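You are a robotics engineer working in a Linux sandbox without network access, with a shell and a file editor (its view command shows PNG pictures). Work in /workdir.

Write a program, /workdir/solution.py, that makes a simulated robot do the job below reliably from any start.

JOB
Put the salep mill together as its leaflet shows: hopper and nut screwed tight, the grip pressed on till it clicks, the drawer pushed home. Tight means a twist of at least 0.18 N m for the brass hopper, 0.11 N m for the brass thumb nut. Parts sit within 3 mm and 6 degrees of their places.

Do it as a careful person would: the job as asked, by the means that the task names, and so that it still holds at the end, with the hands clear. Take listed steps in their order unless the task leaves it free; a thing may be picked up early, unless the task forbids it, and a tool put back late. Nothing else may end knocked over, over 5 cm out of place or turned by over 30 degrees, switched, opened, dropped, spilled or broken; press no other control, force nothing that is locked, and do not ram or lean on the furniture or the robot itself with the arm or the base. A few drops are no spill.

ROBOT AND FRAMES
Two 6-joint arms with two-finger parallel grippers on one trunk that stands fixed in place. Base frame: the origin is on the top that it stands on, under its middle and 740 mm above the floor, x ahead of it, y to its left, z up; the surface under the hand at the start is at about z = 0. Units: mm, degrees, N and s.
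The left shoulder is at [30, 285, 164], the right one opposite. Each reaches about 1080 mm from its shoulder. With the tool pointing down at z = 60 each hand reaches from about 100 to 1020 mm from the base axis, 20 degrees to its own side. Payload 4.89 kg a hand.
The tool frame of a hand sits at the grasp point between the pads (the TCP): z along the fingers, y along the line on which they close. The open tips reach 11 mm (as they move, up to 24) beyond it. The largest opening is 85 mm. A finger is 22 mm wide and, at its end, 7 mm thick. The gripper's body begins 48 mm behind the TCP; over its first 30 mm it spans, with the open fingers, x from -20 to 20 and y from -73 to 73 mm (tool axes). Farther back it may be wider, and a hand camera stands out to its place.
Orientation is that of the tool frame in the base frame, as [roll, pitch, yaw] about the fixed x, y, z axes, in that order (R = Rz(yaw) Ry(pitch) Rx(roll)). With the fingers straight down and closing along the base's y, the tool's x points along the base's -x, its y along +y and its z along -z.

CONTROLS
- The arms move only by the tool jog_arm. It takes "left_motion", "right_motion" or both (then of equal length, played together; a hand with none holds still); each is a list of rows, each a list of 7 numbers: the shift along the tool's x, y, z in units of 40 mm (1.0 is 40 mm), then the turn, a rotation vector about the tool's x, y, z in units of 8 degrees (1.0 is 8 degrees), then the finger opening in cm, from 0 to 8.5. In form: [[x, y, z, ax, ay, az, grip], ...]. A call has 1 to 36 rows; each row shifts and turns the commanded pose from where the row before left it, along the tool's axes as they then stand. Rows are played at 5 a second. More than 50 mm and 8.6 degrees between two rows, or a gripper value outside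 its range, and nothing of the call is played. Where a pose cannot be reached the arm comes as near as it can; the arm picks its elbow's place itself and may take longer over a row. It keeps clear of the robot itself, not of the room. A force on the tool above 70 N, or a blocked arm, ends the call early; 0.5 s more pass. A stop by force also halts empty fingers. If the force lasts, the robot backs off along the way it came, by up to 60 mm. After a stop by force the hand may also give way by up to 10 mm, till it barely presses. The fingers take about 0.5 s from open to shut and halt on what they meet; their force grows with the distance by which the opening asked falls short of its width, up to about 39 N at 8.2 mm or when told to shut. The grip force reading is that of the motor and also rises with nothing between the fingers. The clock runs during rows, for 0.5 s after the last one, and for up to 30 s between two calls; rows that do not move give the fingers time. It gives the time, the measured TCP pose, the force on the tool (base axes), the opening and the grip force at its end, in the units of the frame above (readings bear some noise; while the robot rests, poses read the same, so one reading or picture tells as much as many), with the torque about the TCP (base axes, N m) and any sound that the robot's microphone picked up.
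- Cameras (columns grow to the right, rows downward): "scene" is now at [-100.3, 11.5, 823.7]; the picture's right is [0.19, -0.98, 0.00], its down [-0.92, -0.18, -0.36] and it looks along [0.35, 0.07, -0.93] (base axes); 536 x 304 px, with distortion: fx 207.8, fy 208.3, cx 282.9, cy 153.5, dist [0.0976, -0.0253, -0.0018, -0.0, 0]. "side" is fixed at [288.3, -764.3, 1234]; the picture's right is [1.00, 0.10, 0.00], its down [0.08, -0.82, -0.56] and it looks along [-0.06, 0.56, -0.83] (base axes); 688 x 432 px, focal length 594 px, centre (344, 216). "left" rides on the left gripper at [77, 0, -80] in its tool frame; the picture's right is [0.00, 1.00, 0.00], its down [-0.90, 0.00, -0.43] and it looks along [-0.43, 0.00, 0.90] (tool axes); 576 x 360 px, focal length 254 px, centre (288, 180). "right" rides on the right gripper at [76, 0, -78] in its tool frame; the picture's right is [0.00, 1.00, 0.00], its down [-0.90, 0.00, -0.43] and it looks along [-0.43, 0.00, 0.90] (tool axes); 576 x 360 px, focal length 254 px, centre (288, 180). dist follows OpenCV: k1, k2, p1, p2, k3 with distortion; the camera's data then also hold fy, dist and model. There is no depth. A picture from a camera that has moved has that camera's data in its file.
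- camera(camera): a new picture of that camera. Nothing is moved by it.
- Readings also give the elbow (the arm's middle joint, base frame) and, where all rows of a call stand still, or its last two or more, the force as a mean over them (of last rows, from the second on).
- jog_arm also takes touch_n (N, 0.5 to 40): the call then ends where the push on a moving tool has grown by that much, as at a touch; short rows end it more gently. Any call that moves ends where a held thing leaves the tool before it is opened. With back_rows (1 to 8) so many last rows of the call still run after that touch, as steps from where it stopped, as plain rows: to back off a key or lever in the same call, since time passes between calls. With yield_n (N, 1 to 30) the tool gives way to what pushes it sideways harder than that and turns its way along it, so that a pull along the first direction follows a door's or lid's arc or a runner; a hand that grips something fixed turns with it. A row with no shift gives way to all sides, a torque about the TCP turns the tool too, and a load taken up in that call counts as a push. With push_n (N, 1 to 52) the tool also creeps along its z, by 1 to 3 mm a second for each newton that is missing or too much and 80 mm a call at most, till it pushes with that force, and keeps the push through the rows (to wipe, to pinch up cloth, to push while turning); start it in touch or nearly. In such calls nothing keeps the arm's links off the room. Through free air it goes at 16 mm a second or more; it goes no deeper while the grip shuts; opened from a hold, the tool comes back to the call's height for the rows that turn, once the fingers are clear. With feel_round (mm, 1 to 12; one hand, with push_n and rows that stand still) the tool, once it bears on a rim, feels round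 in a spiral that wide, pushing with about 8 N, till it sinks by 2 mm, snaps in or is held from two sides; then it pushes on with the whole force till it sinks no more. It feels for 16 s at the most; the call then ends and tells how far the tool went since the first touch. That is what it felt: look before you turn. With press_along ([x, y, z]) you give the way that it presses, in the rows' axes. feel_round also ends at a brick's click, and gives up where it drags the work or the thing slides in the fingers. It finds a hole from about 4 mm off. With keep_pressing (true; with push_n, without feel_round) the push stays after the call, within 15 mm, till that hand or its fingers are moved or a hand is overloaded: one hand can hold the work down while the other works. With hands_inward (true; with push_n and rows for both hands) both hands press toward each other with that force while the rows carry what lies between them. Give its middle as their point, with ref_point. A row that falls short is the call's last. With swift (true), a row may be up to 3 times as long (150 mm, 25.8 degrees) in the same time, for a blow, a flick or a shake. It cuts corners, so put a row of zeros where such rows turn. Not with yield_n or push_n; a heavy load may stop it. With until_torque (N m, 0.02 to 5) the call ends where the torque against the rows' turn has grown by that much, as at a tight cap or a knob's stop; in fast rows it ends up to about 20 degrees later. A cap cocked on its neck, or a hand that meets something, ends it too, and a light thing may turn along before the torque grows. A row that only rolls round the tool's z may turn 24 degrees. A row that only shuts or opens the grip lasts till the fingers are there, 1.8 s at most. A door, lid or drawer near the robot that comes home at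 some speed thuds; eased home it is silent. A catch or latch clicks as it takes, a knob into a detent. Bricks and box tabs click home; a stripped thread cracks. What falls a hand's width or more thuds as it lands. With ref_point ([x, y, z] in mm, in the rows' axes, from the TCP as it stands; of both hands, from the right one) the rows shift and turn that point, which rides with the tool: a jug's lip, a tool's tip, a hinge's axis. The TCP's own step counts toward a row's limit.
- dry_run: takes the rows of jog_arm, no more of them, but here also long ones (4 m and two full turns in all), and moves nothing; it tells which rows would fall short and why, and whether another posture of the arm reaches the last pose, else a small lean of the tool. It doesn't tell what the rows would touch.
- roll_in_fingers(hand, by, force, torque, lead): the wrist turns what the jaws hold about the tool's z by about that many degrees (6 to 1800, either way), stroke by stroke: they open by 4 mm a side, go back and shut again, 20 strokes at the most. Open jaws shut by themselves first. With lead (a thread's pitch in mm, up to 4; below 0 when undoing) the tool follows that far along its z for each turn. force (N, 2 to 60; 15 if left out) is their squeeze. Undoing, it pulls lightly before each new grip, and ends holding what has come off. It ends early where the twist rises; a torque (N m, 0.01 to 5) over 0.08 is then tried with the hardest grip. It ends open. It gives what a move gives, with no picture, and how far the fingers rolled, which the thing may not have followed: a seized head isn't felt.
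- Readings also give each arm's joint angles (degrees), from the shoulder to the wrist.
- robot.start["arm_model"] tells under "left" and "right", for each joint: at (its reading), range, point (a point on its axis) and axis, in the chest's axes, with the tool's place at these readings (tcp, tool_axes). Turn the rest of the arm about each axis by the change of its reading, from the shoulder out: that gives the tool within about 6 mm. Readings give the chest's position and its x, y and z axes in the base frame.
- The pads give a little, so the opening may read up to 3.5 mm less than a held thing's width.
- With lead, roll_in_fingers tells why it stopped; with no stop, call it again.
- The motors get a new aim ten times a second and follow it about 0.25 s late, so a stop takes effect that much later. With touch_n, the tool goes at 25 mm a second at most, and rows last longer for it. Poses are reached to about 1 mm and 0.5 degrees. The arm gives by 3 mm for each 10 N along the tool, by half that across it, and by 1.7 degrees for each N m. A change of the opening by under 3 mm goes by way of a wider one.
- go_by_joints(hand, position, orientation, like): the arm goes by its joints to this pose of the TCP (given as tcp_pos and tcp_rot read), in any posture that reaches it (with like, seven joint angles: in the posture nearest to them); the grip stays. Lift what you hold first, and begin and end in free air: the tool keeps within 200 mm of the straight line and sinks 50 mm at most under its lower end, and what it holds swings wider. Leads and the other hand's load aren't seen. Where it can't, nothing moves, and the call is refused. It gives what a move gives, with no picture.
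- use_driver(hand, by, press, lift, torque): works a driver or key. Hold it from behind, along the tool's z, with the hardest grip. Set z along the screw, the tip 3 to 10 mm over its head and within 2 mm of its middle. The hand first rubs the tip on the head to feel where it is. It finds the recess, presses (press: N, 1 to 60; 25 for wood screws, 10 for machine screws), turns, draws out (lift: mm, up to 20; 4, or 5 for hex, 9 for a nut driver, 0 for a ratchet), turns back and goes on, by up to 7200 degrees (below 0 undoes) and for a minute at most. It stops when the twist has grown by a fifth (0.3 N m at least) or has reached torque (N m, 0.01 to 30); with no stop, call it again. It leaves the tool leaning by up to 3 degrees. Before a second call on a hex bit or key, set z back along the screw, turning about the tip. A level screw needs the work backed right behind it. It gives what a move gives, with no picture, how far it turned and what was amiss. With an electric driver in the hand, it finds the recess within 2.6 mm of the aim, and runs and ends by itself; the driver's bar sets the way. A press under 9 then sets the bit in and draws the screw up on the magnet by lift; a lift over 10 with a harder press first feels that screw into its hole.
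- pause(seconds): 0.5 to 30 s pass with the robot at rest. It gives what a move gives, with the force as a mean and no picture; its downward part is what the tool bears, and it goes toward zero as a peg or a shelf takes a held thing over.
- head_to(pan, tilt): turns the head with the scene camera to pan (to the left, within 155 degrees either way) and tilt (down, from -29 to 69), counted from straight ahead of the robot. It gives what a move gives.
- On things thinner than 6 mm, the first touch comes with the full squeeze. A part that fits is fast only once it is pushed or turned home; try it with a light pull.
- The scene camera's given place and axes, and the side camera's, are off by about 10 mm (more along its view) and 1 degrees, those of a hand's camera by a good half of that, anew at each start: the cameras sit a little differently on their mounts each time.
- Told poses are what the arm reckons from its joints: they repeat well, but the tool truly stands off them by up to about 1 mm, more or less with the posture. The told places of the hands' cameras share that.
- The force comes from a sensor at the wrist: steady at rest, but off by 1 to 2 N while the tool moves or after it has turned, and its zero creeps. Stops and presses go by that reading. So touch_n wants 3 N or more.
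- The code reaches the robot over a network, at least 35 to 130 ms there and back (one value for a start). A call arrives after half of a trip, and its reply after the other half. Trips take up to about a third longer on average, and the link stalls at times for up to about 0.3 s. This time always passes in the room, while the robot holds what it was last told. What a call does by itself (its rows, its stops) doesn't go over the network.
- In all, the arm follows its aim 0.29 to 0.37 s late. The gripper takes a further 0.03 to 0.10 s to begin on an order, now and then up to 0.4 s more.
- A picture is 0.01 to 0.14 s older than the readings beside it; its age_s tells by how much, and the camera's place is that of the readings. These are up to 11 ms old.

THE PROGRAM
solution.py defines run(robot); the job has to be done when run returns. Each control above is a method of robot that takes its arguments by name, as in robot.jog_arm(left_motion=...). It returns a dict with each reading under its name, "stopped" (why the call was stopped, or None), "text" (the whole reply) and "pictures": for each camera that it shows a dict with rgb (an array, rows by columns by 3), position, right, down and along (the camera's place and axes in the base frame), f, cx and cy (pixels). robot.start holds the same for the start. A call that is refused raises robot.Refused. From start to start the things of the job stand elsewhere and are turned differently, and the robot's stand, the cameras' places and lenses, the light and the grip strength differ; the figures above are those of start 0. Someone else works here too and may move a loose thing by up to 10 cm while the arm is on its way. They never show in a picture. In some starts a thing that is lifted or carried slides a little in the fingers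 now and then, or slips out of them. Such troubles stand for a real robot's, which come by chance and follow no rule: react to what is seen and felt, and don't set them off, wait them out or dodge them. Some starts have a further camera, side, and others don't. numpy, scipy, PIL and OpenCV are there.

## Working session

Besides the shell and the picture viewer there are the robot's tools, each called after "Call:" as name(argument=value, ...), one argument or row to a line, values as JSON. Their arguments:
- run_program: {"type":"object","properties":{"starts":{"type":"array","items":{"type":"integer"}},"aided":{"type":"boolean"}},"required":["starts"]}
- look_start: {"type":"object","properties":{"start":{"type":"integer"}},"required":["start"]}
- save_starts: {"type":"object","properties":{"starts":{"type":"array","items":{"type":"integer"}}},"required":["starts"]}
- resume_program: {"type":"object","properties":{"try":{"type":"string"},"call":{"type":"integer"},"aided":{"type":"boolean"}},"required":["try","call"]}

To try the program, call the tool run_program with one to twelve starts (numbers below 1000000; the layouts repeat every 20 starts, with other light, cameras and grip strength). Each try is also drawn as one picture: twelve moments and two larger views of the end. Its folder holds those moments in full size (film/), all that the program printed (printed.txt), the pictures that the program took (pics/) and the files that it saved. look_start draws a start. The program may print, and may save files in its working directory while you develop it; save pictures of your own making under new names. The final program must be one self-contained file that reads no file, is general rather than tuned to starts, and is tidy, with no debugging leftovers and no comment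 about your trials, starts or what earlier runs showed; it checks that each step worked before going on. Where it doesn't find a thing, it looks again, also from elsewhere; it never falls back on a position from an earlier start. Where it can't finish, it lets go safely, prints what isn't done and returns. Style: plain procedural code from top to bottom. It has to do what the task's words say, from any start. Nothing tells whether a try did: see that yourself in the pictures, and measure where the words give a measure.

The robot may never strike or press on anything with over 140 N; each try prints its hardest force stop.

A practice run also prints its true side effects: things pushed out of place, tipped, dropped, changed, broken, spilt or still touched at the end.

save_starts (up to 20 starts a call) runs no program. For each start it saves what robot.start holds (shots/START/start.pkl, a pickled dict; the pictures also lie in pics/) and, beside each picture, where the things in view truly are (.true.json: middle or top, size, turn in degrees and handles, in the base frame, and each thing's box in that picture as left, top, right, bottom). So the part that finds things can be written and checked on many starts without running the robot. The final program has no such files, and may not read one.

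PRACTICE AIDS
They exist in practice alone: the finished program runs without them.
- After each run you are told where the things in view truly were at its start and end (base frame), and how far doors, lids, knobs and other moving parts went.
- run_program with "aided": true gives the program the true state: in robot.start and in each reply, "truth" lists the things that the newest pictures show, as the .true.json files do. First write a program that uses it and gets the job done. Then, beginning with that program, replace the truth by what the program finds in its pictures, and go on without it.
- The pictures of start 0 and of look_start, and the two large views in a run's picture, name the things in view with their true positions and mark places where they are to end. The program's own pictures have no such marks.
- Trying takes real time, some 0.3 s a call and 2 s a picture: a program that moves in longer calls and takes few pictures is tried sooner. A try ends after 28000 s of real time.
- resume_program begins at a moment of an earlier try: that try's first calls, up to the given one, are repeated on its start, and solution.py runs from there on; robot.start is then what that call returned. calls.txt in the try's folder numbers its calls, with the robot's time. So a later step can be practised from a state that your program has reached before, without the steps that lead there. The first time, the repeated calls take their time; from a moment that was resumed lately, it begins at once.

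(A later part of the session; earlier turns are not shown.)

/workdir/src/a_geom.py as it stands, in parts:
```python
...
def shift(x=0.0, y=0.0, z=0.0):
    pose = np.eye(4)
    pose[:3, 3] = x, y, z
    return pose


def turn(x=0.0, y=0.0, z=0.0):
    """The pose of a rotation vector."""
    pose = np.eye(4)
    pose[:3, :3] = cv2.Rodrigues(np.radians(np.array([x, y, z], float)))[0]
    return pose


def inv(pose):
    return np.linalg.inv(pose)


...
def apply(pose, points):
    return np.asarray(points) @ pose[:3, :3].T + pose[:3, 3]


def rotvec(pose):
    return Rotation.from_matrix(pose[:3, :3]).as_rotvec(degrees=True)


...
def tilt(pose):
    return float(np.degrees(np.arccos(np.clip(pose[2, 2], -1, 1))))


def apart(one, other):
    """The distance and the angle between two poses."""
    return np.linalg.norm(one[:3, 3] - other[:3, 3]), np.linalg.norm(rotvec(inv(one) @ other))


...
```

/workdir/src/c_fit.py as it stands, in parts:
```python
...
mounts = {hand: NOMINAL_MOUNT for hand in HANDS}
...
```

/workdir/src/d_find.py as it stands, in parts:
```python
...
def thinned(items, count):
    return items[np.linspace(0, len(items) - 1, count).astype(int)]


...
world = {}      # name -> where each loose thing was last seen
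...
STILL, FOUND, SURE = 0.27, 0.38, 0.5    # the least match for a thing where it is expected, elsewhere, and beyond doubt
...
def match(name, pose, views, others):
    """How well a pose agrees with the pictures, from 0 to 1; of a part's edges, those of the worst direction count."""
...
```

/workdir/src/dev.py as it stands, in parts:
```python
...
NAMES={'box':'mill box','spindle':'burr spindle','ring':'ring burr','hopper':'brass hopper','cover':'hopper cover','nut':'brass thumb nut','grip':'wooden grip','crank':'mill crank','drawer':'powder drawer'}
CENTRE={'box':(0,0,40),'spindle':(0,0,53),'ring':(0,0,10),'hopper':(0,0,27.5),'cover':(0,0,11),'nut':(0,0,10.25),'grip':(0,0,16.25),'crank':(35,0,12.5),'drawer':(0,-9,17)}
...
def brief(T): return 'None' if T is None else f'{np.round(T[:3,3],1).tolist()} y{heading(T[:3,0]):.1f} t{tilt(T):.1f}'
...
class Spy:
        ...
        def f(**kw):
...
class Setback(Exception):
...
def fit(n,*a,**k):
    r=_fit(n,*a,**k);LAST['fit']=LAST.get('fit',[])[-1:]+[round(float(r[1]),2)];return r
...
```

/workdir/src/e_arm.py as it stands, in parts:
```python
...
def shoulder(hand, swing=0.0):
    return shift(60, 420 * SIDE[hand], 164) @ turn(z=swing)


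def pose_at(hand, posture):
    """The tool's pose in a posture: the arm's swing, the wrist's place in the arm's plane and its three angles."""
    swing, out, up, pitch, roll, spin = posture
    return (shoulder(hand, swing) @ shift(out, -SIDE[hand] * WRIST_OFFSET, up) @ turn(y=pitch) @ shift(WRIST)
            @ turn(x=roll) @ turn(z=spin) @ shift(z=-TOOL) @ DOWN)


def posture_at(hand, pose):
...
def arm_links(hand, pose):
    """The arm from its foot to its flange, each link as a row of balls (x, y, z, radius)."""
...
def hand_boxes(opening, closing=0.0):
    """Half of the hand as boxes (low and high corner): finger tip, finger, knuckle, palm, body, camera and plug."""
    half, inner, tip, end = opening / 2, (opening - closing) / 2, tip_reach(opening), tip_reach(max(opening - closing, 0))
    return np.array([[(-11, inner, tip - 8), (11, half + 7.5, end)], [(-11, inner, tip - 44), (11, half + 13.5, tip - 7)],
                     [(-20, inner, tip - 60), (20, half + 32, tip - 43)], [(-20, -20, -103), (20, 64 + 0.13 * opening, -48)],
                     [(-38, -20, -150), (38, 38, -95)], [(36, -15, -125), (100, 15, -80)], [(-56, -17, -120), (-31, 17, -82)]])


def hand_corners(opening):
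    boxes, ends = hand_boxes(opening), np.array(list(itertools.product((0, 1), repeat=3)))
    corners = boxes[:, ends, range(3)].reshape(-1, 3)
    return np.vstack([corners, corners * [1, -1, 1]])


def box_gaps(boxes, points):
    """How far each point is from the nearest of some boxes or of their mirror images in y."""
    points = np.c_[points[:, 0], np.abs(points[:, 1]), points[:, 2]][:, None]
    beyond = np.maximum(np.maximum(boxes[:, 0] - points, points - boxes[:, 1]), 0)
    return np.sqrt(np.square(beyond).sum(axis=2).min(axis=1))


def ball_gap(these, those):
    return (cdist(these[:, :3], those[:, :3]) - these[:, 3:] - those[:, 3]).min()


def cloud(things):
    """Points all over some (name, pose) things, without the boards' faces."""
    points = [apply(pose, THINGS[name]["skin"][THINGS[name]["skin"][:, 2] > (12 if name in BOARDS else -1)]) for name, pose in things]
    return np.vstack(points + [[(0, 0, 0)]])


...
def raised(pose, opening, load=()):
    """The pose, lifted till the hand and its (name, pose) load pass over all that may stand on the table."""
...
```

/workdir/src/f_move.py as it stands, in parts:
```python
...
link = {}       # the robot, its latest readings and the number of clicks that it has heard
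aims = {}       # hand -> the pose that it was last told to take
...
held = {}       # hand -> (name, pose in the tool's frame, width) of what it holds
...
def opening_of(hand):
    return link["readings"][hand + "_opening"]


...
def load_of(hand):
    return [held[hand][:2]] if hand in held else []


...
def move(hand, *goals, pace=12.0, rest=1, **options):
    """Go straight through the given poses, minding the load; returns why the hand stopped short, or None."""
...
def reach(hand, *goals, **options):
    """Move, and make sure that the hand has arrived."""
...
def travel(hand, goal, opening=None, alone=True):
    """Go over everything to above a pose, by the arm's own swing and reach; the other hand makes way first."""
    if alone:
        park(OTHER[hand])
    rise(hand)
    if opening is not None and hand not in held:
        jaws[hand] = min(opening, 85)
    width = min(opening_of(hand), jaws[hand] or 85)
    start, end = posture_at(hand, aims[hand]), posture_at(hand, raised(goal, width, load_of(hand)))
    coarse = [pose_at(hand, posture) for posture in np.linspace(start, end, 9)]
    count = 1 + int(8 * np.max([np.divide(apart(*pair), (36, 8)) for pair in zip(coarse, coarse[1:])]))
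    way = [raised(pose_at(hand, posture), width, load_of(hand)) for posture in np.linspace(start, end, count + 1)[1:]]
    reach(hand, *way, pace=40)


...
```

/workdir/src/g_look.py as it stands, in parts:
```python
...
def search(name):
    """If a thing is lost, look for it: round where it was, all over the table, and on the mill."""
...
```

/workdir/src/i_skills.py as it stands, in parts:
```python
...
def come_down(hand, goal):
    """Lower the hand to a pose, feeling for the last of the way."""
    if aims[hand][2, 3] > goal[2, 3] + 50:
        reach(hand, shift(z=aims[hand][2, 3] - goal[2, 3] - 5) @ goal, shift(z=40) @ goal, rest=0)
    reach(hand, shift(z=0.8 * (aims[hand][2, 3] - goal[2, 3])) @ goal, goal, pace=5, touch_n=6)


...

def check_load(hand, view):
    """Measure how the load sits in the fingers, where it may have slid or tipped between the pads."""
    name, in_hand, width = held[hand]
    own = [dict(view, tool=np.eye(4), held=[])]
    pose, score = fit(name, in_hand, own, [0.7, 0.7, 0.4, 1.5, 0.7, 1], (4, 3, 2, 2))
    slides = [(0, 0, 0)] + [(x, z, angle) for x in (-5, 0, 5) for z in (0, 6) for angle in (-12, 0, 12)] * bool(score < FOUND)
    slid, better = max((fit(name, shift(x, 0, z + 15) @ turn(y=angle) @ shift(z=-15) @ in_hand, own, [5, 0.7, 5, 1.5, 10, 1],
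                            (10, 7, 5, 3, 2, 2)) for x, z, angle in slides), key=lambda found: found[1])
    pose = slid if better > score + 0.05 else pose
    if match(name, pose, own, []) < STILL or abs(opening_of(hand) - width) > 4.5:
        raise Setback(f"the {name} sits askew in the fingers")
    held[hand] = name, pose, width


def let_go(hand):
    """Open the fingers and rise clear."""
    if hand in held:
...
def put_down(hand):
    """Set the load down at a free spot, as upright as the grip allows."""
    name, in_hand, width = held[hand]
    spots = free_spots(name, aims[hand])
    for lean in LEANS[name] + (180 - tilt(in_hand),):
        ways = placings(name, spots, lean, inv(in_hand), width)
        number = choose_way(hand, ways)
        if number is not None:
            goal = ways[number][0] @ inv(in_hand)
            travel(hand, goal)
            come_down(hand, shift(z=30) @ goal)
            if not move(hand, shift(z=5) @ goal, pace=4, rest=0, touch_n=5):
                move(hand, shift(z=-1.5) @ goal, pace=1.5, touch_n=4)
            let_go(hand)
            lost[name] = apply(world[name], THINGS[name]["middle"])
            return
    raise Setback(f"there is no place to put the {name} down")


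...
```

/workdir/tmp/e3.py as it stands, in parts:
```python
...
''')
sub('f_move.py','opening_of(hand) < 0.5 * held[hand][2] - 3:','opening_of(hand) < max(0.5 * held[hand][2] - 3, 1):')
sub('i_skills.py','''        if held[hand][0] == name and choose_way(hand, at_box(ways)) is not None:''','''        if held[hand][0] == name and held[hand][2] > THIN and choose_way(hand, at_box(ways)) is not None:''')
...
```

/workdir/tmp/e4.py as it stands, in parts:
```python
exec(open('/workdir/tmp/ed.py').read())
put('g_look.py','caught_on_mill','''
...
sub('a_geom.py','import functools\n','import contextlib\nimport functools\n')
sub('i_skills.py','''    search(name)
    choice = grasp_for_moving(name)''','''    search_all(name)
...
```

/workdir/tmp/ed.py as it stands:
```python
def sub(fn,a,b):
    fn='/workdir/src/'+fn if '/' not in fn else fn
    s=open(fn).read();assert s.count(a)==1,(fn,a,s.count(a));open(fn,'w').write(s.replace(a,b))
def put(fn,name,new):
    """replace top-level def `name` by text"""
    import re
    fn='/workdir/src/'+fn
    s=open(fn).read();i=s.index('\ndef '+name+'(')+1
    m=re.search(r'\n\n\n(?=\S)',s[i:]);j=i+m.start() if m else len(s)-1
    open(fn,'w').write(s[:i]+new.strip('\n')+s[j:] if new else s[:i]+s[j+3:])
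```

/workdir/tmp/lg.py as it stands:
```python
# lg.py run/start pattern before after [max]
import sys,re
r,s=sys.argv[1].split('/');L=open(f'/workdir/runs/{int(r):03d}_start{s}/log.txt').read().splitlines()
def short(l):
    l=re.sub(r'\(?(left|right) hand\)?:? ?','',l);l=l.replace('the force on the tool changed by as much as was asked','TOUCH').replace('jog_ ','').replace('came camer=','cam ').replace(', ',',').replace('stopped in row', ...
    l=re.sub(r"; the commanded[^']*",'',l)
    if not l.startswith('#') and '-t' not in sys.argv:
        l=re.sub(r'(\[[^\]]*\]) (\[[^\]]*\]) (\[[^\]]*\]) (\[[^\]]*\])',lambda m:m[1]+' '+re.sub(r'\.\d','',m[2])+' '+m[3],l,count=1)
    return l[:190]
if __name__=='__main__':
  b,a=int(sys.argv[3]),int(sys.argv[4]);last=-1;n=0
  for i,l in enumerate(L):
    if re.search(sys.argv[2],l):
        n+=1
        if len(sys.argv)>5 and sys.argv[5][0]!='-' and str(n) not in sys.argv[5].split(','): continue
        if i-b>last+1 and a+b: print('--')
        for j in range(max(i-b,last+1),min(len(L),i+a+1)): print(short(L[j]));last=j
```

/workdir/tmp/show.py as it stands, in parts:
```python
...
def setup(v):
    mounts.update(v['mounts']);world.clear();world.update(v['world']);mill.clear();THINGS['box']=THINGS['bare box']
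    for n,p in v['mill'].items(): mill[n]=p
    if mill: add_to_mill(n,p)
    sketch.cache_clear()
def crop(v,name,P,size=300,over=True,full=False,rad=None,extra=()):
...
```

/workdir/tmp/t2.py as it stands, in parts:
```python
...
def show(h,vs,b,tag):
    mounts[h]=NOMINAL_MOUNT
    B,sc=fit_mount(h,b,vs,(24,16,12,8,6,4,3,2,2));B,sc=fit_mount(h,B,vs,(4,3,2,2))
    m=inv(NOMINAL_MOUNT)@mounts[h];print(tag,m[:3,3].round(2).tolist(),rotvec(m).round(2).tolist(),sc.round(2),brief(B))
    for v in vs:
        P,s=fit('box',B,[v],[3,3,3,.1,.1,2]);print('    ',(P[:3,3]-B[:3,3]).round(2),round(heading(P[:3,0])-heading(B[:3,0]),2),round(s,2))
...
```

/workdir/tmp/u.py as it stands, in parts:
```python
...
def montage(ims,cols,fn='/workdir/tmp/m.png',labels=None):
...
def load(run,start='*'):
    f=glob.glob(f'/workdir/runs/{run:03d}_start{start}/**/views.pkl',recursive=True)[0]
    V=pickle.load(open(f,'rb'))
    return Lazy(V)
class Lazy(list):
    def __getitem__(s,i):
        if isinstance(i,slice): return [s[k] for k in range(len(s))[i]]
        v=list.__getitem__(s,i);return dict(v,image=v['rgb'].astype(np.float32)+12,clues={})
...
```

```bash
cd /workdir; python tmp/lg.py 23/138 "^(8[89]|9[0-9]|10[0-9]|11[0-9]|12[0-4]) " 0 1 | cut -c1-170 | head -75
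```

```text
--
88 left_=7 288.7 [266.6,358.8,84.2] [-179,11,51] [-0.1,0.1,0.2] 67.2 0.0 
89 cam left 288.7       view 30
# follow drawer [0.56] d1.6 [249.0,336.6,11.2] y141.6 t0.1 ERR [0.6,1.7,1.3] true y142.0 t0 
90 left_=10 touch=6 292.6 [266.5,358.9,45.1] [179,11,51] [-0.4,0.6,-0.2] 67.2 0.0 
91 left_=3 294.1 [266.5,358.9,45.4] [180,11,51] [-0.7,0.0,2.7] 58.0 37.5 
92 left_=5 295.8 [266.0,358.7,89.8] [180,11,51] [0.1,0.5,-1.5] 58.0 37.3 
93 cam left 295.8       view 31
# load drawer [0.6,0.63] [-0.2,-0.1,0.8] [-0.1,-0.1,0.1]  ERR [0.8,1.3,1.2] true y142.0 t0
94 left_=4 297.7 [267.0,358.2,164.2] [179,11,51] [3.5,0.0,-4.9] 58.0 37.6 ['the left upper arm leant on something,up to 10 N']
95 left_=17 301.8 [214.8,128.0,166.3] [-179,11,168] [0.0,1.5,1.4] 58.0 37.7 ['the left upper arm leant on something,up to 5 N']
96 cam left 301.8       view 32
# SETBACK the drawer sits askew in the fingers 
--
97 left_=15 307.8 [419.0,456.1,405.1] [145,-0,-175] [-0.1,-0.2,2.4] 58.0 37.8 
98 right=21 312.7 [343.8,101.3,259.2] [180,-0,-120] [-0.6,3.2,-1.7] 60.0 0.1 
99 cam right 312.7       view 33
# spot box [345.4,102.1,-0.0] y-101.2 t0.0 0.69 ERR [0.4,0.1,-0.0] true y-101.0 t0 
100 right=21 318.2 [418.1,-456.2,405.4] [-144,0,175] [-0.9,3.0,-1.1] 60.0 0.1 
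101 left_=15 322.0 [216.2,127.8,164.8] [179,11,168] [-0.1,1.1,1.4] 58.0 37.7 
102 cam left 322.0       view 34
# SETBACK the drawer sits askew in the fingers 
--
103 left_=2 324.2 [216.1,128.0,165.9] [-179,12,168] [-0.2,1.2,1.5] 58.0 37.7 
104 cam left 324.2       view 35
# SETBACK the drawer sits askew in the fingers 
--
105 left_=15 329.2 [419.4,456.1,405.4] [145,0,-175] [-0.7,0.1,2.8] 58.0 38.5 
106 right=21 334.1 [344.6,101.9,260.3] [-179,0,-120] [0.4,3.0,-1.6] 60.0 0.0 
107 cam right 334.1       view 36
# spot box [345.6,102.3,0.0] y-101.2 t0.0 0.69 ERR [0.6,0.3,0.0] true y-101.0 t0 
108 right=21 342.6 [418.2,-456.7,404.7] [-145,0,175] [-0.4,3.2,-1.0] 60.0 0.0 
109 left_=20 347.4 [354.9,-71.0,165.3] [-179,11,135] [-0.6,1.0,0.9] 58.0 37.9 
110 left_=5 349.1 [356.4,-71.2,114.2] [-179,11,135] [-0.3,0.5,1.1] 58.0 37.9 
111 left_=10 touch=6 351.6 [356.7,-71.7,82.1] [-179,11,135] [0.2,0.6,-0.1] 58.0 38.2 ['ST 9 TOUCH']
# SETBACK the met something on its way 
112 left_=5 353.4 [356.0,-71.4,165.3] [-179,11,135] [0.0,0.0,-1.2] 58.0 37.5 
113 left_=8 355.7 [216.0,127.9,164.5] [179,11,168] [0.2,0.8,-0.6] 58.0 37.8 
114 cam left 355.7       view 37
# SETBACK the drawer sits askew in the fingers 
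--
115 left_=15 360.7 [417.5,457.2,406.7] [145,0,-175] [-0.4,-0.6,0.6] 58.0 38.0 
116 right=21 365.6 [343.6,101.5,260.3] [179,0,-120] [0.4,3.9,-1.9] 60.0 0.0 
117 cam right 365.6       view 38
# spot box [345.4,102.1,0.0] y-101.1 t0.0 0.69 ERR [0.4,0.1,0.0] true y-101.0 t0 
118 right=21 371.0 [418.0,-456.8,405.4] [-145,0,175] [-0.9,3.2,-0.4] 60.0 0.0 
119 left_=15 374.7 [217.1,127.9,165.1] [180,12,169] [0.2,0.7,-0.4] 58.0 38.1 
120 cam left 374.7       view 39
# SETBACK the drawer sits askew in the fingers 
--
121 left_=15 381.4 [170.6,37.6,165.3] [179,11,60] [-0.1,-0.3,-2.6] 58.0 38.1 
122 left_=6 383.4 [170.4,37.3,104.2] [179,11,60] [0.1,0.0,-2.1] 58.0 37.7 
123 left_=10 touch=6 385.7 [170.1,37.0,76.8] [179,11,60] [-0.5,-0.9,-0.6] 58.0 37.9 ['ST 8 TOUCH']
# SETBACK the met something on its way 
124 left_=5 387.4 [170.0,37.3,166.5] [179,11,60] [-0.1,-0.1,-1.8] 58.0 38.3 
125 left_=18 392.1 [419.5,455.1,406.0] [144,-0,-175] [-0.3,-0.4,2.8] 58.0 38.0 
```

```bash
cd /workdir; export OMP_NUM_THREADS=1 OPENBLAS_NUM_THREADS=1; grep -H "leant" runs/0{18,19,20,22,23}_*/log.txt | cut -c1-60,100-230 | head -20; cat > tmp/lean.py <<'E'
exec(open('/workdir/tmp/show.py').read())
import re
def pose_of(l):
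    m=re.findall(r'\[([-\d., ]+)\]',l);p=shift(*eval(m[0]));p[:3,:3]=Rotation.from_euler('xyz',eval(m[1]),degrees=True).as_matrix();return p
for r,s,c in ((23,'138',94),(23,'138',95),(22,'120',59),(19,'51',54)):
    L={int(l.split()[0]):l for l in open(f'/workdir/runs/{r:03d}_start{s}/log.txt') if l[0].isdigit()}
    V=load(r,s);v=[V[i] for i in range(len(V)) if list.__getitem__(V,i)['call']<c][-1];setup(v)
    h='left' if 'left' in L[c][:20] else 'right';b=pose_of(L[c]);a=pose_of([L[k] for k in range(c) if k in L and h+'_' in L[k][:20] or k in L and h+'=' in L[k][:20]][-1])
    w=[V[i] for i in range(len(V)) if list.__getitem__(V,i)['call']>c][0];ld=v['held'] or w['held']
    print(r,s,c,h,ld[0][0] if ld else None,brief(a),'->',brief(b))
    for k,po in enumerate(np.linspace(posture_at(h,a),posture_at(h,b),7)):
        P=pose_at(h,po);q=apply(P,cloud(ld)[:-1]);ls=arm_links(h,P);hc=apply(P,hand_corners(58))
        g=[round(ball_gap(np.c_[q,0*q[:,0]],l)) for l in ls[:5]];g2=[round((box_gaps(hand_boxes(58),apply(inv(P),l[:,:3]))-l[:,3]).min()) for l in ls[:5]]
        loc=apply(inv(shoulder(h,po[0])),q);j=np.hypot(loc[:,0],loc[:,2]).argmin()
        print('  ',g,g2,loc[j].round(),po.round())
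E
python tmp/lean.py
```

```text
runs/019_start51/log.txt:54 jog_ left_=19 163.8 [143.3, 60.48, 2.1] [-1.0, 0.49, -0.18] 3.8 38.7 ['the left upper arm leant on something, up to 10 N']
runs/022_start120/log.txt:59 jog_ left_=5 234.6 [200.2, 241.7, -4.0] [-0.07, -0.21, 0.18] 57.9 24.1 ['the left upper arm leant on something, up to 4 N']
runs/023_start138/log.txt:94 jog_ left_=4 297.7 [267.0, 358., -4.9] [0.14, -0.43, 0.15] 58.0 37.6 ['the left upper arm leant on something, up to 10 N']
runs/023_start138/log.txt:95 jog_ left_=17 301.8 [214.8, 1281.5, 1.4] [-0.46, 0.09, -0.07] 58.0 37.7 ['the left upper arm leant on something, up to 5 N']
23 138 94 left drawer [266.0, 358.7, 89.8] yaw 51.7 tilt 168.2 -> [267.0, 358.2, 164.2] yaw 51.8 tilt 169.0
   [102, 44, 53, 471, 243] [76, 49, 56, 408, 115] [  76. -155.  -75.] [  29.   98.  182.   11.   -5. -158.]
   [102, 36, 45, 462, 243] [76, 51, 59, 404, 115] [  76. -155.  -63.] [  29.   98.  194.   11.   -5. -158.]
   [102, 29, 38, 453, 244] [76, 52, 62, 401, 115] [  76. -156.  -50.] [  29.   97.  206.   11.   -5. -158.]
   [103, 23, 32, 445, 244] [77, 52, 64, 398, 115] [  76. -156.  -38.] [  29.   96.  218.   10.   -5. -158.]
   [103, 18, 27, 437, 244] [78, 52, 64, 394, 115] [  74. -157.  -31.] [  29.   96.  231.   10.   -5. -158.]
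   [103, 14, 23, 429, 244] [81, 53, 64, 390, 115] [  74. -157.  -18.] [  29.   95.  243.   10.   -5. -158.]
   [103, 12, 22, 422, 244] [85, 55, 66, 386, 115] [  74. -158.   -6.] [  29.   94.  255.   10.   -5. -158.]
23 138 95 left drawer [267.0, 358.2, 164.2] yaw 51.8 tilt 169.0 -> [214.8, 128.0, 166.3] yaw 168.4 tilt 168.7
   [103, 12, 22, 422, 244] [85, 55, 66, 386, 115] [  74. -158.   -6.] [  29.   94.  255.   10.   -5. -158.]
   [131, 56, 70, 454, 236] [100, 62, 69, 393, 111] [ 114. -188.  -12.] [  17.  107.  250.    7.   -3. -126.]
   [143, 113, 122, 494, 234] [115, 83, 90, 402, 102] [ 171. -202.  -18.] [  5. 120. 244.   3.  -1. -95.]
   [164, 139, 146, 506, 232] [128, 105, 111, 411, 88] [ 200. -127.  -20.] [ -7. 133. 239.   0.   0. -64.]
   [181, 165, 173, 524, 229] [129, 116, 130, 395, 87] [ 226. -110.  -18.] [-19. 146. 233.  -3.   2. -32.]
   [204, 189, 197, 535, 222] [148, 127, 134, 398, 95] [ 250. -120.  -21.] [-31. 159. 228.  -7.   4.  -1.]
   [229, 217, 225, 545, 220] [192, 153, 160, 414, 104] [ 279. -121.  -14.] [-42. 172. 222. -10.   6.  30.]
22 120 59 left drawer [199.6, 241.4, 89.7] yaw 26.1 tilt 162.0 -> [200.2, 241.4, 174.3] yaw 26.4 tilt 162.3
   [125, 46, 61, 471, 252] [83, 42, 51, 404, 124] [  61. -189.  -85.] [   1.   99.  181.   14.  -11. -155.]
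   [126, 36, 51, 460, 252] [83, 39, 48, 400, 124] [  61. -189.  -71.] [   1.   99.  195.   14.  -11. -155.]
   [125, 26, 43, 449, 252] [83, 38, 46, 395, 124] [  61. -189.  -57.] [   1.   98.  209.   14.  -11. -155.]
   [126, 18, 35, 439, 252] [83, 36, 44, 390, 125] [  61. -189.  -43.] [   1.   98.  223.   14.  -11. -155.]
   [126, 11, 30, 430, 252] [85, 36, 43, 385, 125] [  61. -189.  -29.] [   1.   97.  237.   14.  -11. -155.]
   [126, 7, 26, 420, 252] [88, 38, 45, 381, 125] [  59. -191.  -19.] [   1.   97.  251.   14.  -11. -155.]
   [126, 5, 25, 411, 252] [93, 41, 49, 376, 125] [  59. -191.   -5.] [   1.   96.  265.   14.  -11. -155.]
19 51 54 left drawer [228.3, 430.7, 179.9] yaw 153.6 tilt 158.0 -> [143.3, 60.4, 178.0] yaw -90.3 tilt 155.8
   [30, 2, 30, 410, 219] [67, 50, 67, 359, 52] [ 62. -80.  -6.] [ 25. 113. 263.  13.  18. -49.]
   [90, 59, 66, 467, 235] [89, 77, 94, 354, 78] [ 117. -146.  -30.] [ 13. 118. 254.   8.  12. -18.]
   [136, 114, 122, 507, 247] [117, 78, 86, 368, 95] [ 172. -114.  -32.] [  2. 123. 244.   3.   6.  12.]
   [180, 151, 159, 536, 255] [130, 107, 120, 398, 112] [ 209. -157.  -38.] [ -9. 128. 235.  -2.  -0.  43.]
   [221, 184, 192, 557, 262] [157, 123, 130, 422, 109] [ 243. -166.  -35.] [-20. 133. 225.  -7.  -6.  74.]
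   [259, 212, 223, 568, 271] [194, 143, 152, 432, 121] [ 271. -193.  -27.] [-31. 138. 216. -12. -12. 104.]
   [288, 238, 249, 572, 281] [216, 177, 190, 426, 135] [ 297. -202.   -4.] [-43. 143. 206. -17. -18. 135.]
```

```bash
cd /workdir; export OMP_NUM_THREADS=1 OPENBLAS_NUM_THREADS=1; python - <<'E'
exec(open('tmp/ed.py').read())
put('f_move.py','rise','''
def off_shoulder(hand, pose):
    """The pose, moved outward till the load keeps clear of the arm's own shoulder."""
    load = np.c_[thinned(cloud(load_of(hand)), 400), np.zeros(400)]
    while hand in held and ball_gap(np.c_[apply(pose, load[:, :3]), load[:, 3]], np.vstack(arm_links(hand, pose)[:3])) < 32:
        pose = pose_at(hand, posture_at(hand, pose) + (0, 5, 0, 0, 0, 0))
    return pose


def rise(hand):
    """Go up till nothing on the table is in the way."""
    height = raised(aims[hand], opening_of(hand), load_of(hand))[2, 3] - aims[hand][2, 3]
    if height > 3:
        steps = np.linspace(0, height, 2 + int(height / 20))[1:]
        move(hand, *(off_shoulder(hand, shift(z=step) @ aims[hand]) for step in steps), pace=20, rest=0)
''')
put('f_move.py','off_shoulder','''
def off_shoulder(hand, pose):
    """The pose, moved outward till the load keeps clear of the arm's own shoulder."""
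    for _ in range(30 * (hand in held)):
        load = apply(pose, thinned(cloud(load_of(hand)), 400))
        if ball_gap(np.c_[load, np.zeros(400)], np.vstack(arm_links(hand, pose)[:3])) > 32:
            break
        pose = pose_at(hand, posture_at(hand, pose) + (0, 5, 0, 0, 0, 0))
    return pose
''')
sub('f_move.py','''    reach(hand, *way, pace=40)''','''    reach(hand, *(off_shoulder(hand, pose) for pose in way), pace=40)''')
sub('i_skills.py','''            come_down(hand, shift(z=30) @ goal)
            if not move(hand, shift(z=5) @ goal, pace=4, rest=0, touch_n=5):
                move(hand, shift(z=-1.5) @ goal, pace=1.5, touch_n=4)
''','''            move(hand, shift(z=8) @ goal, pace=5, touch_n=6)
            move(hand, shift(z=-1.5) @ goal, pace=1.5, touch_n=4)
''')
sub('i_skills.py','''    slides = [(0, 0, 0)] + [(x, z, angle) for x in (-5, 0, 5) for z in (0, 6) for angle in (-12, 0, 12)] * bool(score < FOUND)
    slid, better = max((fit(name, shift(x, 0, z + 15) @ turn(y=angle) @ shift(z=-15) @ in_hand, own, [5, 0.7, 5, 1.5, 10, 1],
                            (10, 7, 5, 3, 2, 2)) for x, z, angle in slides), key=lambda found: found[1])
''','''    slides = [*itertools.product((-5, 0, 5), (0, 6), (-12, 0, 12)), *itertools.product([0], [0], range(-72, 73, 8))]
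    slid, better = max((fit(name, shift(x, 0, z + 15) @ turn(y=angle) @ shift(z=-15) @ in_hand, own, [5, 0.7, 5, 1.5, 10, 1],
                            (10, 7, 5, 3, 2, 2)) for x, z, angle in (slides if score < FOUND else [(0, 0, 0)])),
                       key=lambda found: found[1])
''')
E
cat > tmp/cl.py <<'E'
exec(open('/workdir/tmp/show.py').read())
import re
for d in sorted(glob.glob('/workdir/runs/0[12]*'))[::1]:
    r,s=os.path.basename(d).split('_start');r=int(r)
    if r not in (18,19,20,22,23): continue
    try: L=open(d+'/log.txt').read().splitlines()
    except Exception: continue
    V=None
    for k,l in enumerate(L):
        m=re.search(r'view (\d+)',l)
        if m: last=int(m[1])
        m=re.match(r'# load (\w+) \[([\d.]+), ([\d.]+)\]',l)
        if not m: continue
        if max(float(m[2]),float(m[3]))>0.42 and 'askew' not in L[k-1]: continue
        try: V=V or load(r,s);v=V[last]
        except Exception: continue
        if not v['held']: continue
        mounts.update(v['mounts']);h=v['hand'];n,b=v['held'][0];held[h]=(n,b,v['opening']);link['readings']={h+'_opening':v['opening']}
        try: check_load(h,v);ok='ok'
        except Setback: ok='ASKEW'
        p=held.pop(h)[1];t=v['truth'][NAMES[n]];P=v['tool']@p;e=np.linalg.norm(apply(P,CENTRE[n])-t['centre'])
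        if ok!='ok' or 'askew' in L[k-1] or e>4 or abs(tilt(P)-t['tilt'])>5: print(r,s,last,n,'was askew'*('askew' in L[k-1]),ok,rotvec(p@inv(b)).round(),'e',round(e,1),'tilt',round(tilt(P)),t['tilt'])
        else: print('.',end='')
E
python tmp/cl.py 2>&1 | tail -60
```

```text
20 62 28 spindle was askew ASKEW [0. 0. 0.] e 4.4 tilt 0 0
.23 125 150 nut  ok [ 0.  9. -0.] e 7.4 tilt 9 89
23 138 32 drawer was askew ok [-1. 24. -0.] e 3.2 tilt 24 27
23 138 34 drawer was askew ok [-0. 31.  0.] e 2.1 tilt 31 31
23 138 35 drawer was askew ok [-0. 31.  0.] e 3.3 tilt 31 31
23 138 37 drawer was askew ok [ 0. 31.  0.] e 3.6 tilt 31 31
23 138 39 drawer was askew ok [ 0. 31.  0.] e 3.4 tilt 31 30
23 138 41 drawer was askew ASKEW [ 0. -0.  0.] e 17.9 tilt 0 36
23 138 42 drawer was askew ASKEW [ 0. -0.  0.] e 18.7 tilt 0 36
23 138 44 drawer was askew ASKEW [ 0. -0.  0.] e 18.5 tilt 0 35
23 138 46 drawer was askew ASKEW [ 0. -0.  0.] e 18.3 tilt 0 35
23 138 48 drawer was askew ASKEW [ 0. -0.  0.] e 17.8 tilt 0 35
23 138 49 drawer was askew ASKEW [ 0. -0.  0.] e 18.6 tilt 0 35
23 138 51 drawer was askew ASKEW [ 0. -0.  0.] e 17.9 tilt 0 35
23 138 53 drawer was askew ASKEW [ 0. -0.  0.] e 20.2 tilt 0 37
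23 138 55 drawer was askew ASKEW [ 0. -0.  0.] e 19.6 tilt 0 37
23 138 56 drawer was askew ASKEW [ 0. -0.  0.] e 20.2 tilt 0 37
23 138 58 drawer was askew ASKEW [ 0. -0.  0.] e 21.1 tilt 0 38
23 138 60 drawer was askew ASKEW [ 0. -0.  0.] e 21.5 tilt 0 38
23 138 62 drawer was askew ASKEW [ 0. -0.  0.] e 21.0 tilt 0 38
23 138 63 drawer was askew ASKEW [ 0. -0.  0.] e 21.1 tilt 0 38
23 138 65 drawer was askew ASKEW [ 0. -0.  0.] e 20.3 tilt 0 37
23 139 27 spindle  ok [ -1. -42.   0.] e 32.0 tilt 42 1
23 139 28 spindle  ok [ -0. -11.   0.] e 4.4 tilt 11 11
.
```

```bash
cd /workdir; export OMP_NUM_THREADS=1 OPENBLAS_NUM_THREADS=1; cat > tmp/cl2.py <<'E'
exec(open('/workdir/tmp/show.py').read())
ims=[]
for r,s,i in ((23,'139',26),(23,'139',27),(23,'139',28),(20,'62',28),(23,'138',32),(23,'138',41)):
    v=load(r,s)[i];mounts.update(v['mounts']);n,b=v['held'][0];own=[dict(v,tool=np.eye(4),held=[])]
    p,sc=fit(n,b,own,[0.7,0.7,0.4,1.5,0.7,1],(4,3,2,2))
    slides=[*itertools.product((-5,0,5),(0,6),(-12,0,12)),*itertools.product([0],[0],range(-72,73,8))]
    F=sorted((fit(n,shift(x,0,z+15)@turn(y=a)@shift(z=-15)@b,own,[5,0.7,5,1.5,10,1],(10,7,5,3,2,2)) for x,z,a in slides),key=lambda f:-f[1])
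    print(r,s,i,n,v['opening'],round(sc,2),round(match(n,p,own,[]),2),[(round(rotvec(q@inv(b))[1]),round(float(x),2),round(float(match(n,q,own,[])),2)) for q,x in F[:5]],v['truth'][NAMES[n]]['centre'],apply(v['tool']@b,CENTRE[n]).round())
    world.clear();ims.append(crop(v,n,v['tool']@F[0][0],480,full=True))
montage(ims,2)
E
python tmp/cl2.py; python tmp/lg.py 23/139 "view 2[5-9]$" 2 2 | cut -c1-170
```

```text
--
73 right=1 204.7 [260.0,-98.9,57.4] [179,-0,-106] [-0.3,0.7,0.4] 0.0 17.1 
74 right=5 206.4 [259.4,-99.7,155.5] [-180,-0,-106] [-0.2,0.1,0.2] 0.0 17.4 
75 cam right 206.4       view 25
# follow box [0.5] d0.1 [284.2,-17.1,-0.0] y-16.4 t0.0 ERR [0.2,0.9,-0.0] true y-16.0 t0 
# sight_box [284.2,-17.1,-0.1] y-16.4 t0.0 0.5 
--
76 right=15 218.9 [417.7,-455.9,406.4] [-145,0,175] [-0.2,-0.4,-1.0] 0.0 17.4 
77 left_=17 223.0 [424.9,9.8,156.6] [180,0,178] [1.3,2.7,1.2] 22.4 0.1 
78 cam left 223.0       view 26
# follow spindle [0.33,0.18,0.26,0.14] d0.3 [424.2,10.0,0.0] y-1.6 t0.0 ERR [0.2,0.0,0.0] true y-1.0 t0 
# follow nut [0.53] d2.3 [468.5,-86.3,0.0] y0.9 t0.0 ERR [0.5,-0.3,0.3] true y20.0 t0 
--
# INJECT spindle 1 5
82 left_=9 232.4 [425.0,10.1,107.6] [-179,0,178] [0.1,-0.1,5.1] 9.2 22.0 
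83 cam left 232.4       view 27
# load spindle [0.32,0.39] [15.6,-0.5,6.5] [0.6,11.7,0.0]  ERR [-4.5,0.2,17.0] true y-1.0 t1
84 left_=6 235.1 [424.1,10.5,218.0] [180,0,178] [0.5,-0.3,-1.8] 9.2 21.7 
85 left_=7 237.2 [282.4,-14.9,220.7] [179,11,133] [0.8,-1.5,-2.2] 9.2 21.7 
86 cam left 237.2       view 28
# load spindle [0.38,0.4] [-12.6,0.6,14.0] [-0.4,-10.8,0.0]  ERR [-1.4,2.0,3.7] true y-46.0 t11
# follow box [0.66] d0.8 [283.5,-17.3,-0.0] y-16.5 t0.0 ERR [-0.5,0.7,-0.0] true y-16.0 t0 
--
87 left_=1 239.5 [282.5,-14.9,232.8] [179,11,133] [-0.2,-1.3,-2.6] 9.2 21.6 
88 left_=3 240.9 [283.7,-18.6,234.1] [-180,1,133] [-0.4,-0.8,-1.6] 9.2 22.5 
89 cam left 240.9       view 29
# load spindle [0.62,0.65] [-0.1,0.2,-0.1] [-0.4,0.1,0.0]  ERR [-1.5,0.6,4.7] true y-46.0 t0
# follow box [0.76] d0.6 [283.8,-17.7,-0.0] y-16.6 t0.0 ERR [-0.2,0.3,-0.0] true y-16.0 t0 Traceback (most recent call last):
  File "/workdir/tmp/cl2.py", line 4, in <module>
    v=load(r,s)[i];mounts.update(v['mounts']);n,b=v['held'][0];own=[dict(v,tool=np.eye(4),held=[])]
                                                  ~~~~~~~~~^^^
IndexError: list index out of range
```

View /workdir/tmp/m.png

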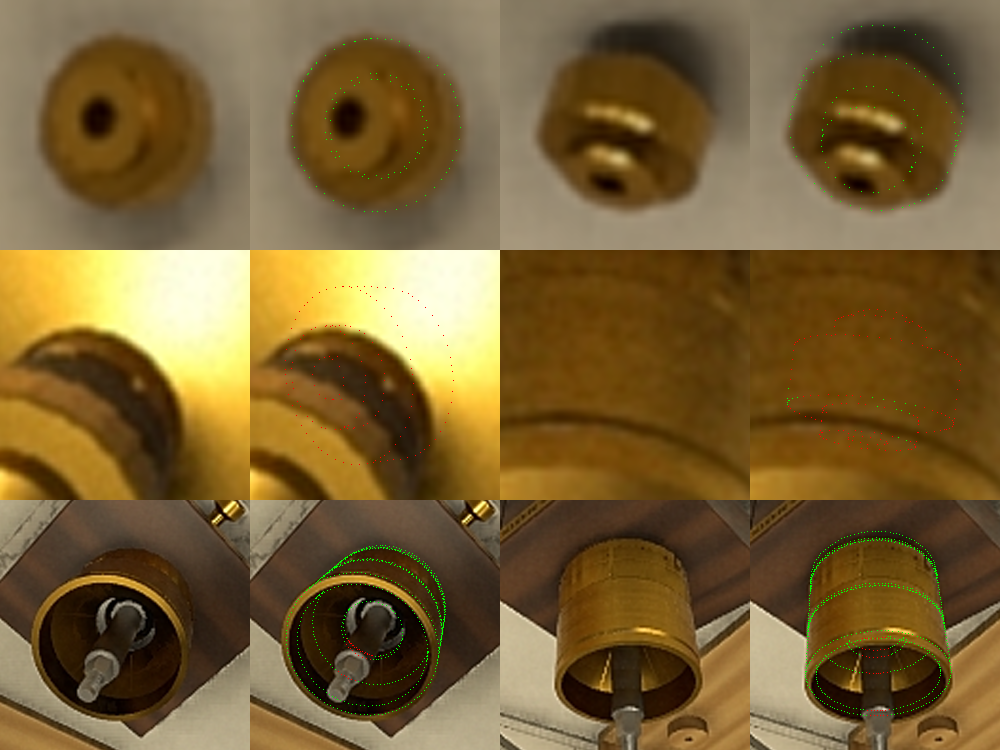

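```bash
cd /workdir; export OMP_NUM_THREADS=1 OPENBLAS_NUM_THREADS=1; sed -i "s/(23,'139',26),//; s/\*itertools.product(\[0\],\[0\],range(-72,73,8))\]/*itertools.product([0],[0,9,18,27],range(-48,49,12))]/" tmp/cl2.py; python tmp/cl2.py
```

```text
23 139 27 spindle 9.2 0.28 0.26 [(2, 0.49, 0.45), (-37, 0.47, 0.37), (-48, 0.43, 0.37), (5, 0.43, 0.34), (6, 0.41, 0.31)] [424.0, 10.0, 53.0] [424.  10.  78.]
23 139 28 spindle 9.2 0.37 0.35 [(-11, 0.58, 0.51), (-11, 0.54, 0.51), (-15, 0.5, 0.42), (-8, 0.5, 0.4), (33, 0.48, 0.36)] [289.0, -22.0, 167.0] [284. -16. 183.]
20 62 28 spindle 11.6 0.49 0.25 [(1, 0.57, 0.47), (2, 0.57, 0.48), (0, 0.55, 0.44), (2, 0.52, 0.39), (2, 0.52, 0.39)] [228.0, -7.0, 179.0] [228.  -7. 183.]
23 138 32 drawer 58.0 0.2 0.13 [(26, 0.55, 0.44), (24, 0.49, 0.33), (45, 0.46, 0.12), (25, 0.41, 0.32), (60, 0.4, 0.11)] [230.0, 125.0, 139.0] [234. 124. 149.]
23 138 41 drawer 58.0 0.19 0.1 [(34, 0.75, 0.32), (35, 0.72, 0.31), (39, 0.44, 0.25), (27, 0.39, 0.24), (37, 0.38, 0.26)] [232.0, 125.0, 131.0] [237. 124. 148.]
```

```bash
cd /workdir; export OMP_NUM_THREADS=1 OPENBLAS_NUM_THREADS=1; python - <<'E'
exec(open('tmp/ed.py').read())
put('i_skills.py','check_load','''
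def check_load(hand, view):
    """Measure how the load sits in the fingers, where it may have slid or tipped between the pads."""
    name, in_hand, width = held[hand]
    own = [dict(view, tool=np.eye(4), held=[])]
    pose, score = fit(name, in_hand, own, [0.7, 0.7, 0.4, 1.5, 0.7, 1], (4, 3, 2, 2))
    doubtful = score < FOUND or match(name, pose, own, []) < STILL
    slides = itertools.product((-5, 0, 5), (0, 7, 15, 24), range(-48, 49, 12)) if doubtful else [(0, 0, 0)]
    fits = [fit(name, shift(x, 0, 15) @ turn(y=angle) @ shift(z=z - 15) @ in_hand, own, [5, 0.7, 5, 1.5, 10, 1],
                (10, 7, 5, 3, 2, 2)) for x, z, angle in slides]
    slid, better = max(fits, key=lambda found: found[1] - apart(found[0], in_hand)[1] / 600)
    pose = slid if better > score + 0.05 else pose
    if match(name, pose, own, []) < STILL or abs(opening_of(hand) - width) > 4.5:
        raise Setback(f"the {name} sits askew in the fingers")
    held[hand] = name, pose, width
''')
E
python tmp/cl.py 2>&1 | tail -30 | cut -c1-80; python tmp/lg.py 23/144 "spindle|SETBACK" 0 0 | cut -c1-150 | head -50
```

```text
20 62 28 spindle was askew ok [ 0.  2. -0.] e 3.4 tilt 2 0
.23 125 150 nut  ok [ 0.  9. -0.] e 7.4 tilt 9 89
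23 138 32 drawer was askew ok [-1. 33. -0.] e 5.0 tilt 34 27
23 138 34 drawer was askew ok [-0. 33. -0.] e 3.1 tilt 34 31
23 138 35 drawer was askew ok [-0. 33. -0.] e 3.0 tilt 33 31
23 138 37 drawer was askew ok [-0. 33. -0.] e 3.5 tilt 33 31
23 138 39 drawer was askew ok [-0. 30.  0.] e 2.2 tilt 30 30
23 138 41 drawer was askew ok [-0. 34. -0.] e 2.1 tilt 35 36
23 138 42 drawer was askew ok [-0. 34. -0.] e 2.5 tilt 35 36
23 138 44 drawer was askew ok [-0. 34. -0.] e 2.7 tilt 34 35
23 138 46 drawer was askew ok [-0. 34. -0.] e 2.5 tilt 35 35
23 138 48 drawer was askew ok [-0. 34. -0.] e 2.1 tilt 34 35
23 138 49 drawer was askew ok [-0. 34. -0.] e 2.7 tilt 34 35
23 138 51 drawer was askew ok [-0. 34. -0.] e 1.7 tilt 34 35
23 138 53 drawer was askew ok [-0. 35.  0.] e 4.7 tilt 35 37
23 138 55 drawer was askew ok [-0. 35. -0.] e 2.0 tilt 35 37
23 138 56 drawer was askew ok [-0. 35. -0.] e 2.6 tilt 35 37
23 138 58 drawer was askew ok [-0. 35.  0.] e 3.1 tilt 35 38
23 138 60 drawer was askew ok [ 0. 35.  0.] e 3.6 tilt 35 38
23 138 62 drawer was askew ok [ 0. 35.  0.] e 4.7 tilt 35 38
23 138 63 drawer was askew ok [ 0. 35.  0.] e 4.9 tilt 35 38
23 138 65 drawer was askew ok [-0. 35. -0.] e 2.2 tilt 35 37
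...
# spot spindle [283.1,146.5,10.0] y-1.1 t0.0 0.45 ERR [0.1,-0.5,0.0] true y1.0 t0 (37s)
# spot spindle [283.3,146.9,10.0] y-0.7 t0.0 0.50 ERR [0.3,-0.1,-0.0] true y1.0 t0 (5s)
# SETBACK the hopper slipped out of the fingers 
# TRULY MOVED burr spindle [283.0,147.0,63.0] 1.0 [336.0,167.0,32.0] -42.0 79
# SETBACK the drawer slipped out of the fingers 
# SETBACK the met something on its way 
# choose_grasp spindle right [-5.1,-8.9,79.1] y-120.0 t142.0 [ 55. 354.  54. -38.   3.   4.] (18s)
# SETBACK the spindle is not where it was {'spindle': [0.12,0.15,0.23,0.18]}
# spot spindle [288.5,147.9,17.7] y5.9 t86.1 0.44 ERR [2.4,-0.7,-10.7] true y-39.0 t79 
# spot spindle [285.6,147.8,20.9] y-22.0 t87.3 0.28 ERR [-0.3,-1.1,-8.6] true y-39.0 t79 
# spot spindle [285.8,148.8,22.6] y-45.1 t89.3 0.27 ERR [0.3,-1.0,-8.7] true y-39.0 t79 (6s)
# spot spindle [286.0,146.8,24.1] y-157.4 t90.0 0.28 ERR [-0.3,-0.9,-7.9] true y-39.0 t79 
# spot spindle [284.2,150.4,24.6] y-145.0 t91.0 0.27 ERR [-1.0,-0.9,-8.3] true y-39.0 t79 (4s)
# spot spindle [285.7,147.9,20.8] y-5.7 t86.6 0.30 ERR [-0.3,-0.8,-8.1] true y-39.0 t79 (3s)
# spot spindle [285.6,147.8,20.8] y-38.8 t86.7 0.28 ERR [-0.4,-0.9,-8.1] true y-39.0 t79 (7s)
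# spot spindle [285.5,148.2,21.5] y42.2 t86.9 0.32 ERR [-0.5,-0.7,-7.6] true y-39.0 t79 (3s)
# spot spindle [286.8,148.3,22.9] y-26.5 t78.1 0.53 ERR [-0.5,0.2,1.8] true y-39.0 t79 (7s)
# spot spindle [285.0,149.2,24.1] y20.0 t90.0 0.30 ERR [-0.5,-0.9,-7.9] true y-39.0 t79 
# spot spindle [285.7,146.4,25.9] y-75.0 t90.9 0.30 ERR [-0.6,-1.1,-6.9] true y-39.0 t79 (6s)
# spot spindle [287.1,148.6,21.3] y-2.8 t82.6 0.31 ERR [-0.1,2.0,-3.9] true y-39.0 t79 
# spot spindle [286.7,147.8,24.7] y-32.5 t80.5 0.52 ERR [-0.4,0.4,1.4] true y-39.0 t79 (38s)
# spot spindle [306.5,155.9,10.0] y-1.6 t0.0 0.14 ERR [-29.5,-10.1,31.0] true y-39.0 t79 
# spot spindle [286.7,147.8,24.7] y-32.5 t80.5 0.52 ERR [-0.4,0.4,1.4] true y-39.0 t79 (38s)
# spot spindle [285.2,147.8,21.0] y-13.4 t86.6 0.30 ERR [-0.8,-1.0,-7.8] true y-39.0 t79 (3s)
# spot spindle [286.7,147.5,25.5] y65.7 t81.6 0.51 ERR [-0.4,0.4,1.2] true y-39.0 t79 (125s)
# spot spindle [359.2,171.1,9.7] y4.7 t2.9 0.23 ERR [21.2,3.3,30.6] true y-39.0 t79 
```

```bash
cd /workdir; export OMP_NUM_THREADS=1 OPENBLAS_NUM_THREADS=1; grep -c "doubtful" src/i_skills.py; ls runs/023_start144 | head; python tmp/lg.py 23/144 "spindle" 1 0 | cut -c1-140 | sed -n 14,75p | grep -v "^--"
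```

```text
2
log.txt
pics
printed.txt
solution.py
162 cam right 724.0       view 56
# SETBACK the spindle is not where it was {'spindle': [0.12,0.15,0.23,0.18]}
167 cam left 735.9       view 58
# spot spindle [288.5,147.9,17.7] y5.9 t86.1 0.44 ERR [2.4,-0.7,-10.7] true y-39.0 t79 
171 cam left 747.1       view 60
# spot spindle [285.6,147.8,20.9] y-22.0 t87.3 0.28 ERR [-0.3,-1.1,-8.6] true y-39.0 t79 
# spot spindle [285.8,148.8,22.6] y-45.1 t89.3 0.27 ERR [0.3,-1.0,-8.7] true y-39.0 t79 (6s)
177 cam left 774.3       view 62
# spot spindle [286.0,146.8,24.1] y-157.4 t90.0 0.28 ERR [-0.3,-0.9,-7.9] true y-39.0 t79 
# spot spindle [284.2,150.4,24.6] y-145.0 t91.0 0.27 ERR [-1.0,-0.9,-8.3] true y-39.0 t79 (4s)
181 cam left 789.6       view 64
# spot spindle [285.7,147.9,20.8] y-5.7 t86.6 0.30 ERR [-0.3,-0.8,-8.1] true y-39.0 t79 (3s)
184 cam right 801.9       view 65
# spot spindle [285.6,147.8,20.8] y-38.8 t86.7 0.28 ERR [-0.4,-0.9,-8.1] true y-39.0 t79 (7s)
189 cam left 823.2       view 67
# spot spindle [285.5,148.2,21.5] y42.2 t86.9 0.32 ERR [-0.5,-0.7,-7.6] true y-39.0 t79 (3s)
# spot spindle [286.8,148.3,22.9] y-26.5 t78.1 0.53 ERR [-0.5,0.2,1.8] true y-39.0 t79 (7s)
195 cam left 851.9       view 69
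# spot spindle [285.0,149.2,24.1] y20.0 t90.0 0.30 ERR [-0.5,-0.9,-7.9] true y-39.0 t79 
# spot spindle [285.7,146.4,25.9] y-75.0 t90.9 0.30 ERR [-0.6,-1.1,-6.9] true y-39.0 t79 (6s)
199 cam left 870.3       view 71
# spot spindle [287.1,148.6,21.3] y-2.8 t82.6 0.31 ERR [-0.1,2.0,-3.9] true y-39.0 t79 
217 cam left 907.0       view 79
# spot spindle [286.7,147.8,24.7] y-32.5 t80.5 0.52 ERR [-0.4,0.4,1.4] true y-39.0 t79 (38s)
222 cam right 947.9       view 81
# spot spindle [306.5,155.9,10.0] y-1.6 t0.0 0.14 ERR [-29.5,-10.1,31.0] true y-39.0 t79 
# spot spindle [286.7,147.8,24.7] y-32.5 t80.5 0.52 ERR [-0.4,0.4,1.4] true y-39.0 t79 (38s)
227 cam left 991.5       view 83
# spot spindle [285.2,147.8,21.0] y-13.4 t86.6 0.30 ERR [-0.8,-1.0,-7.8] true y-39.0 t79 (3s)
# spot spindle [286.7,147.5,25.5] y65.7 t81.6 0.51 ERR [-0.4,0.4,1.2] true y-39.0 t79 (125s)
233 cam left 1039.9       view 85
# spot spindle [359.2,171.1,9.7] y4.7 t2.9 0.23 ERR [21.2,3.3,30.6] true y-39.0 t79 
```

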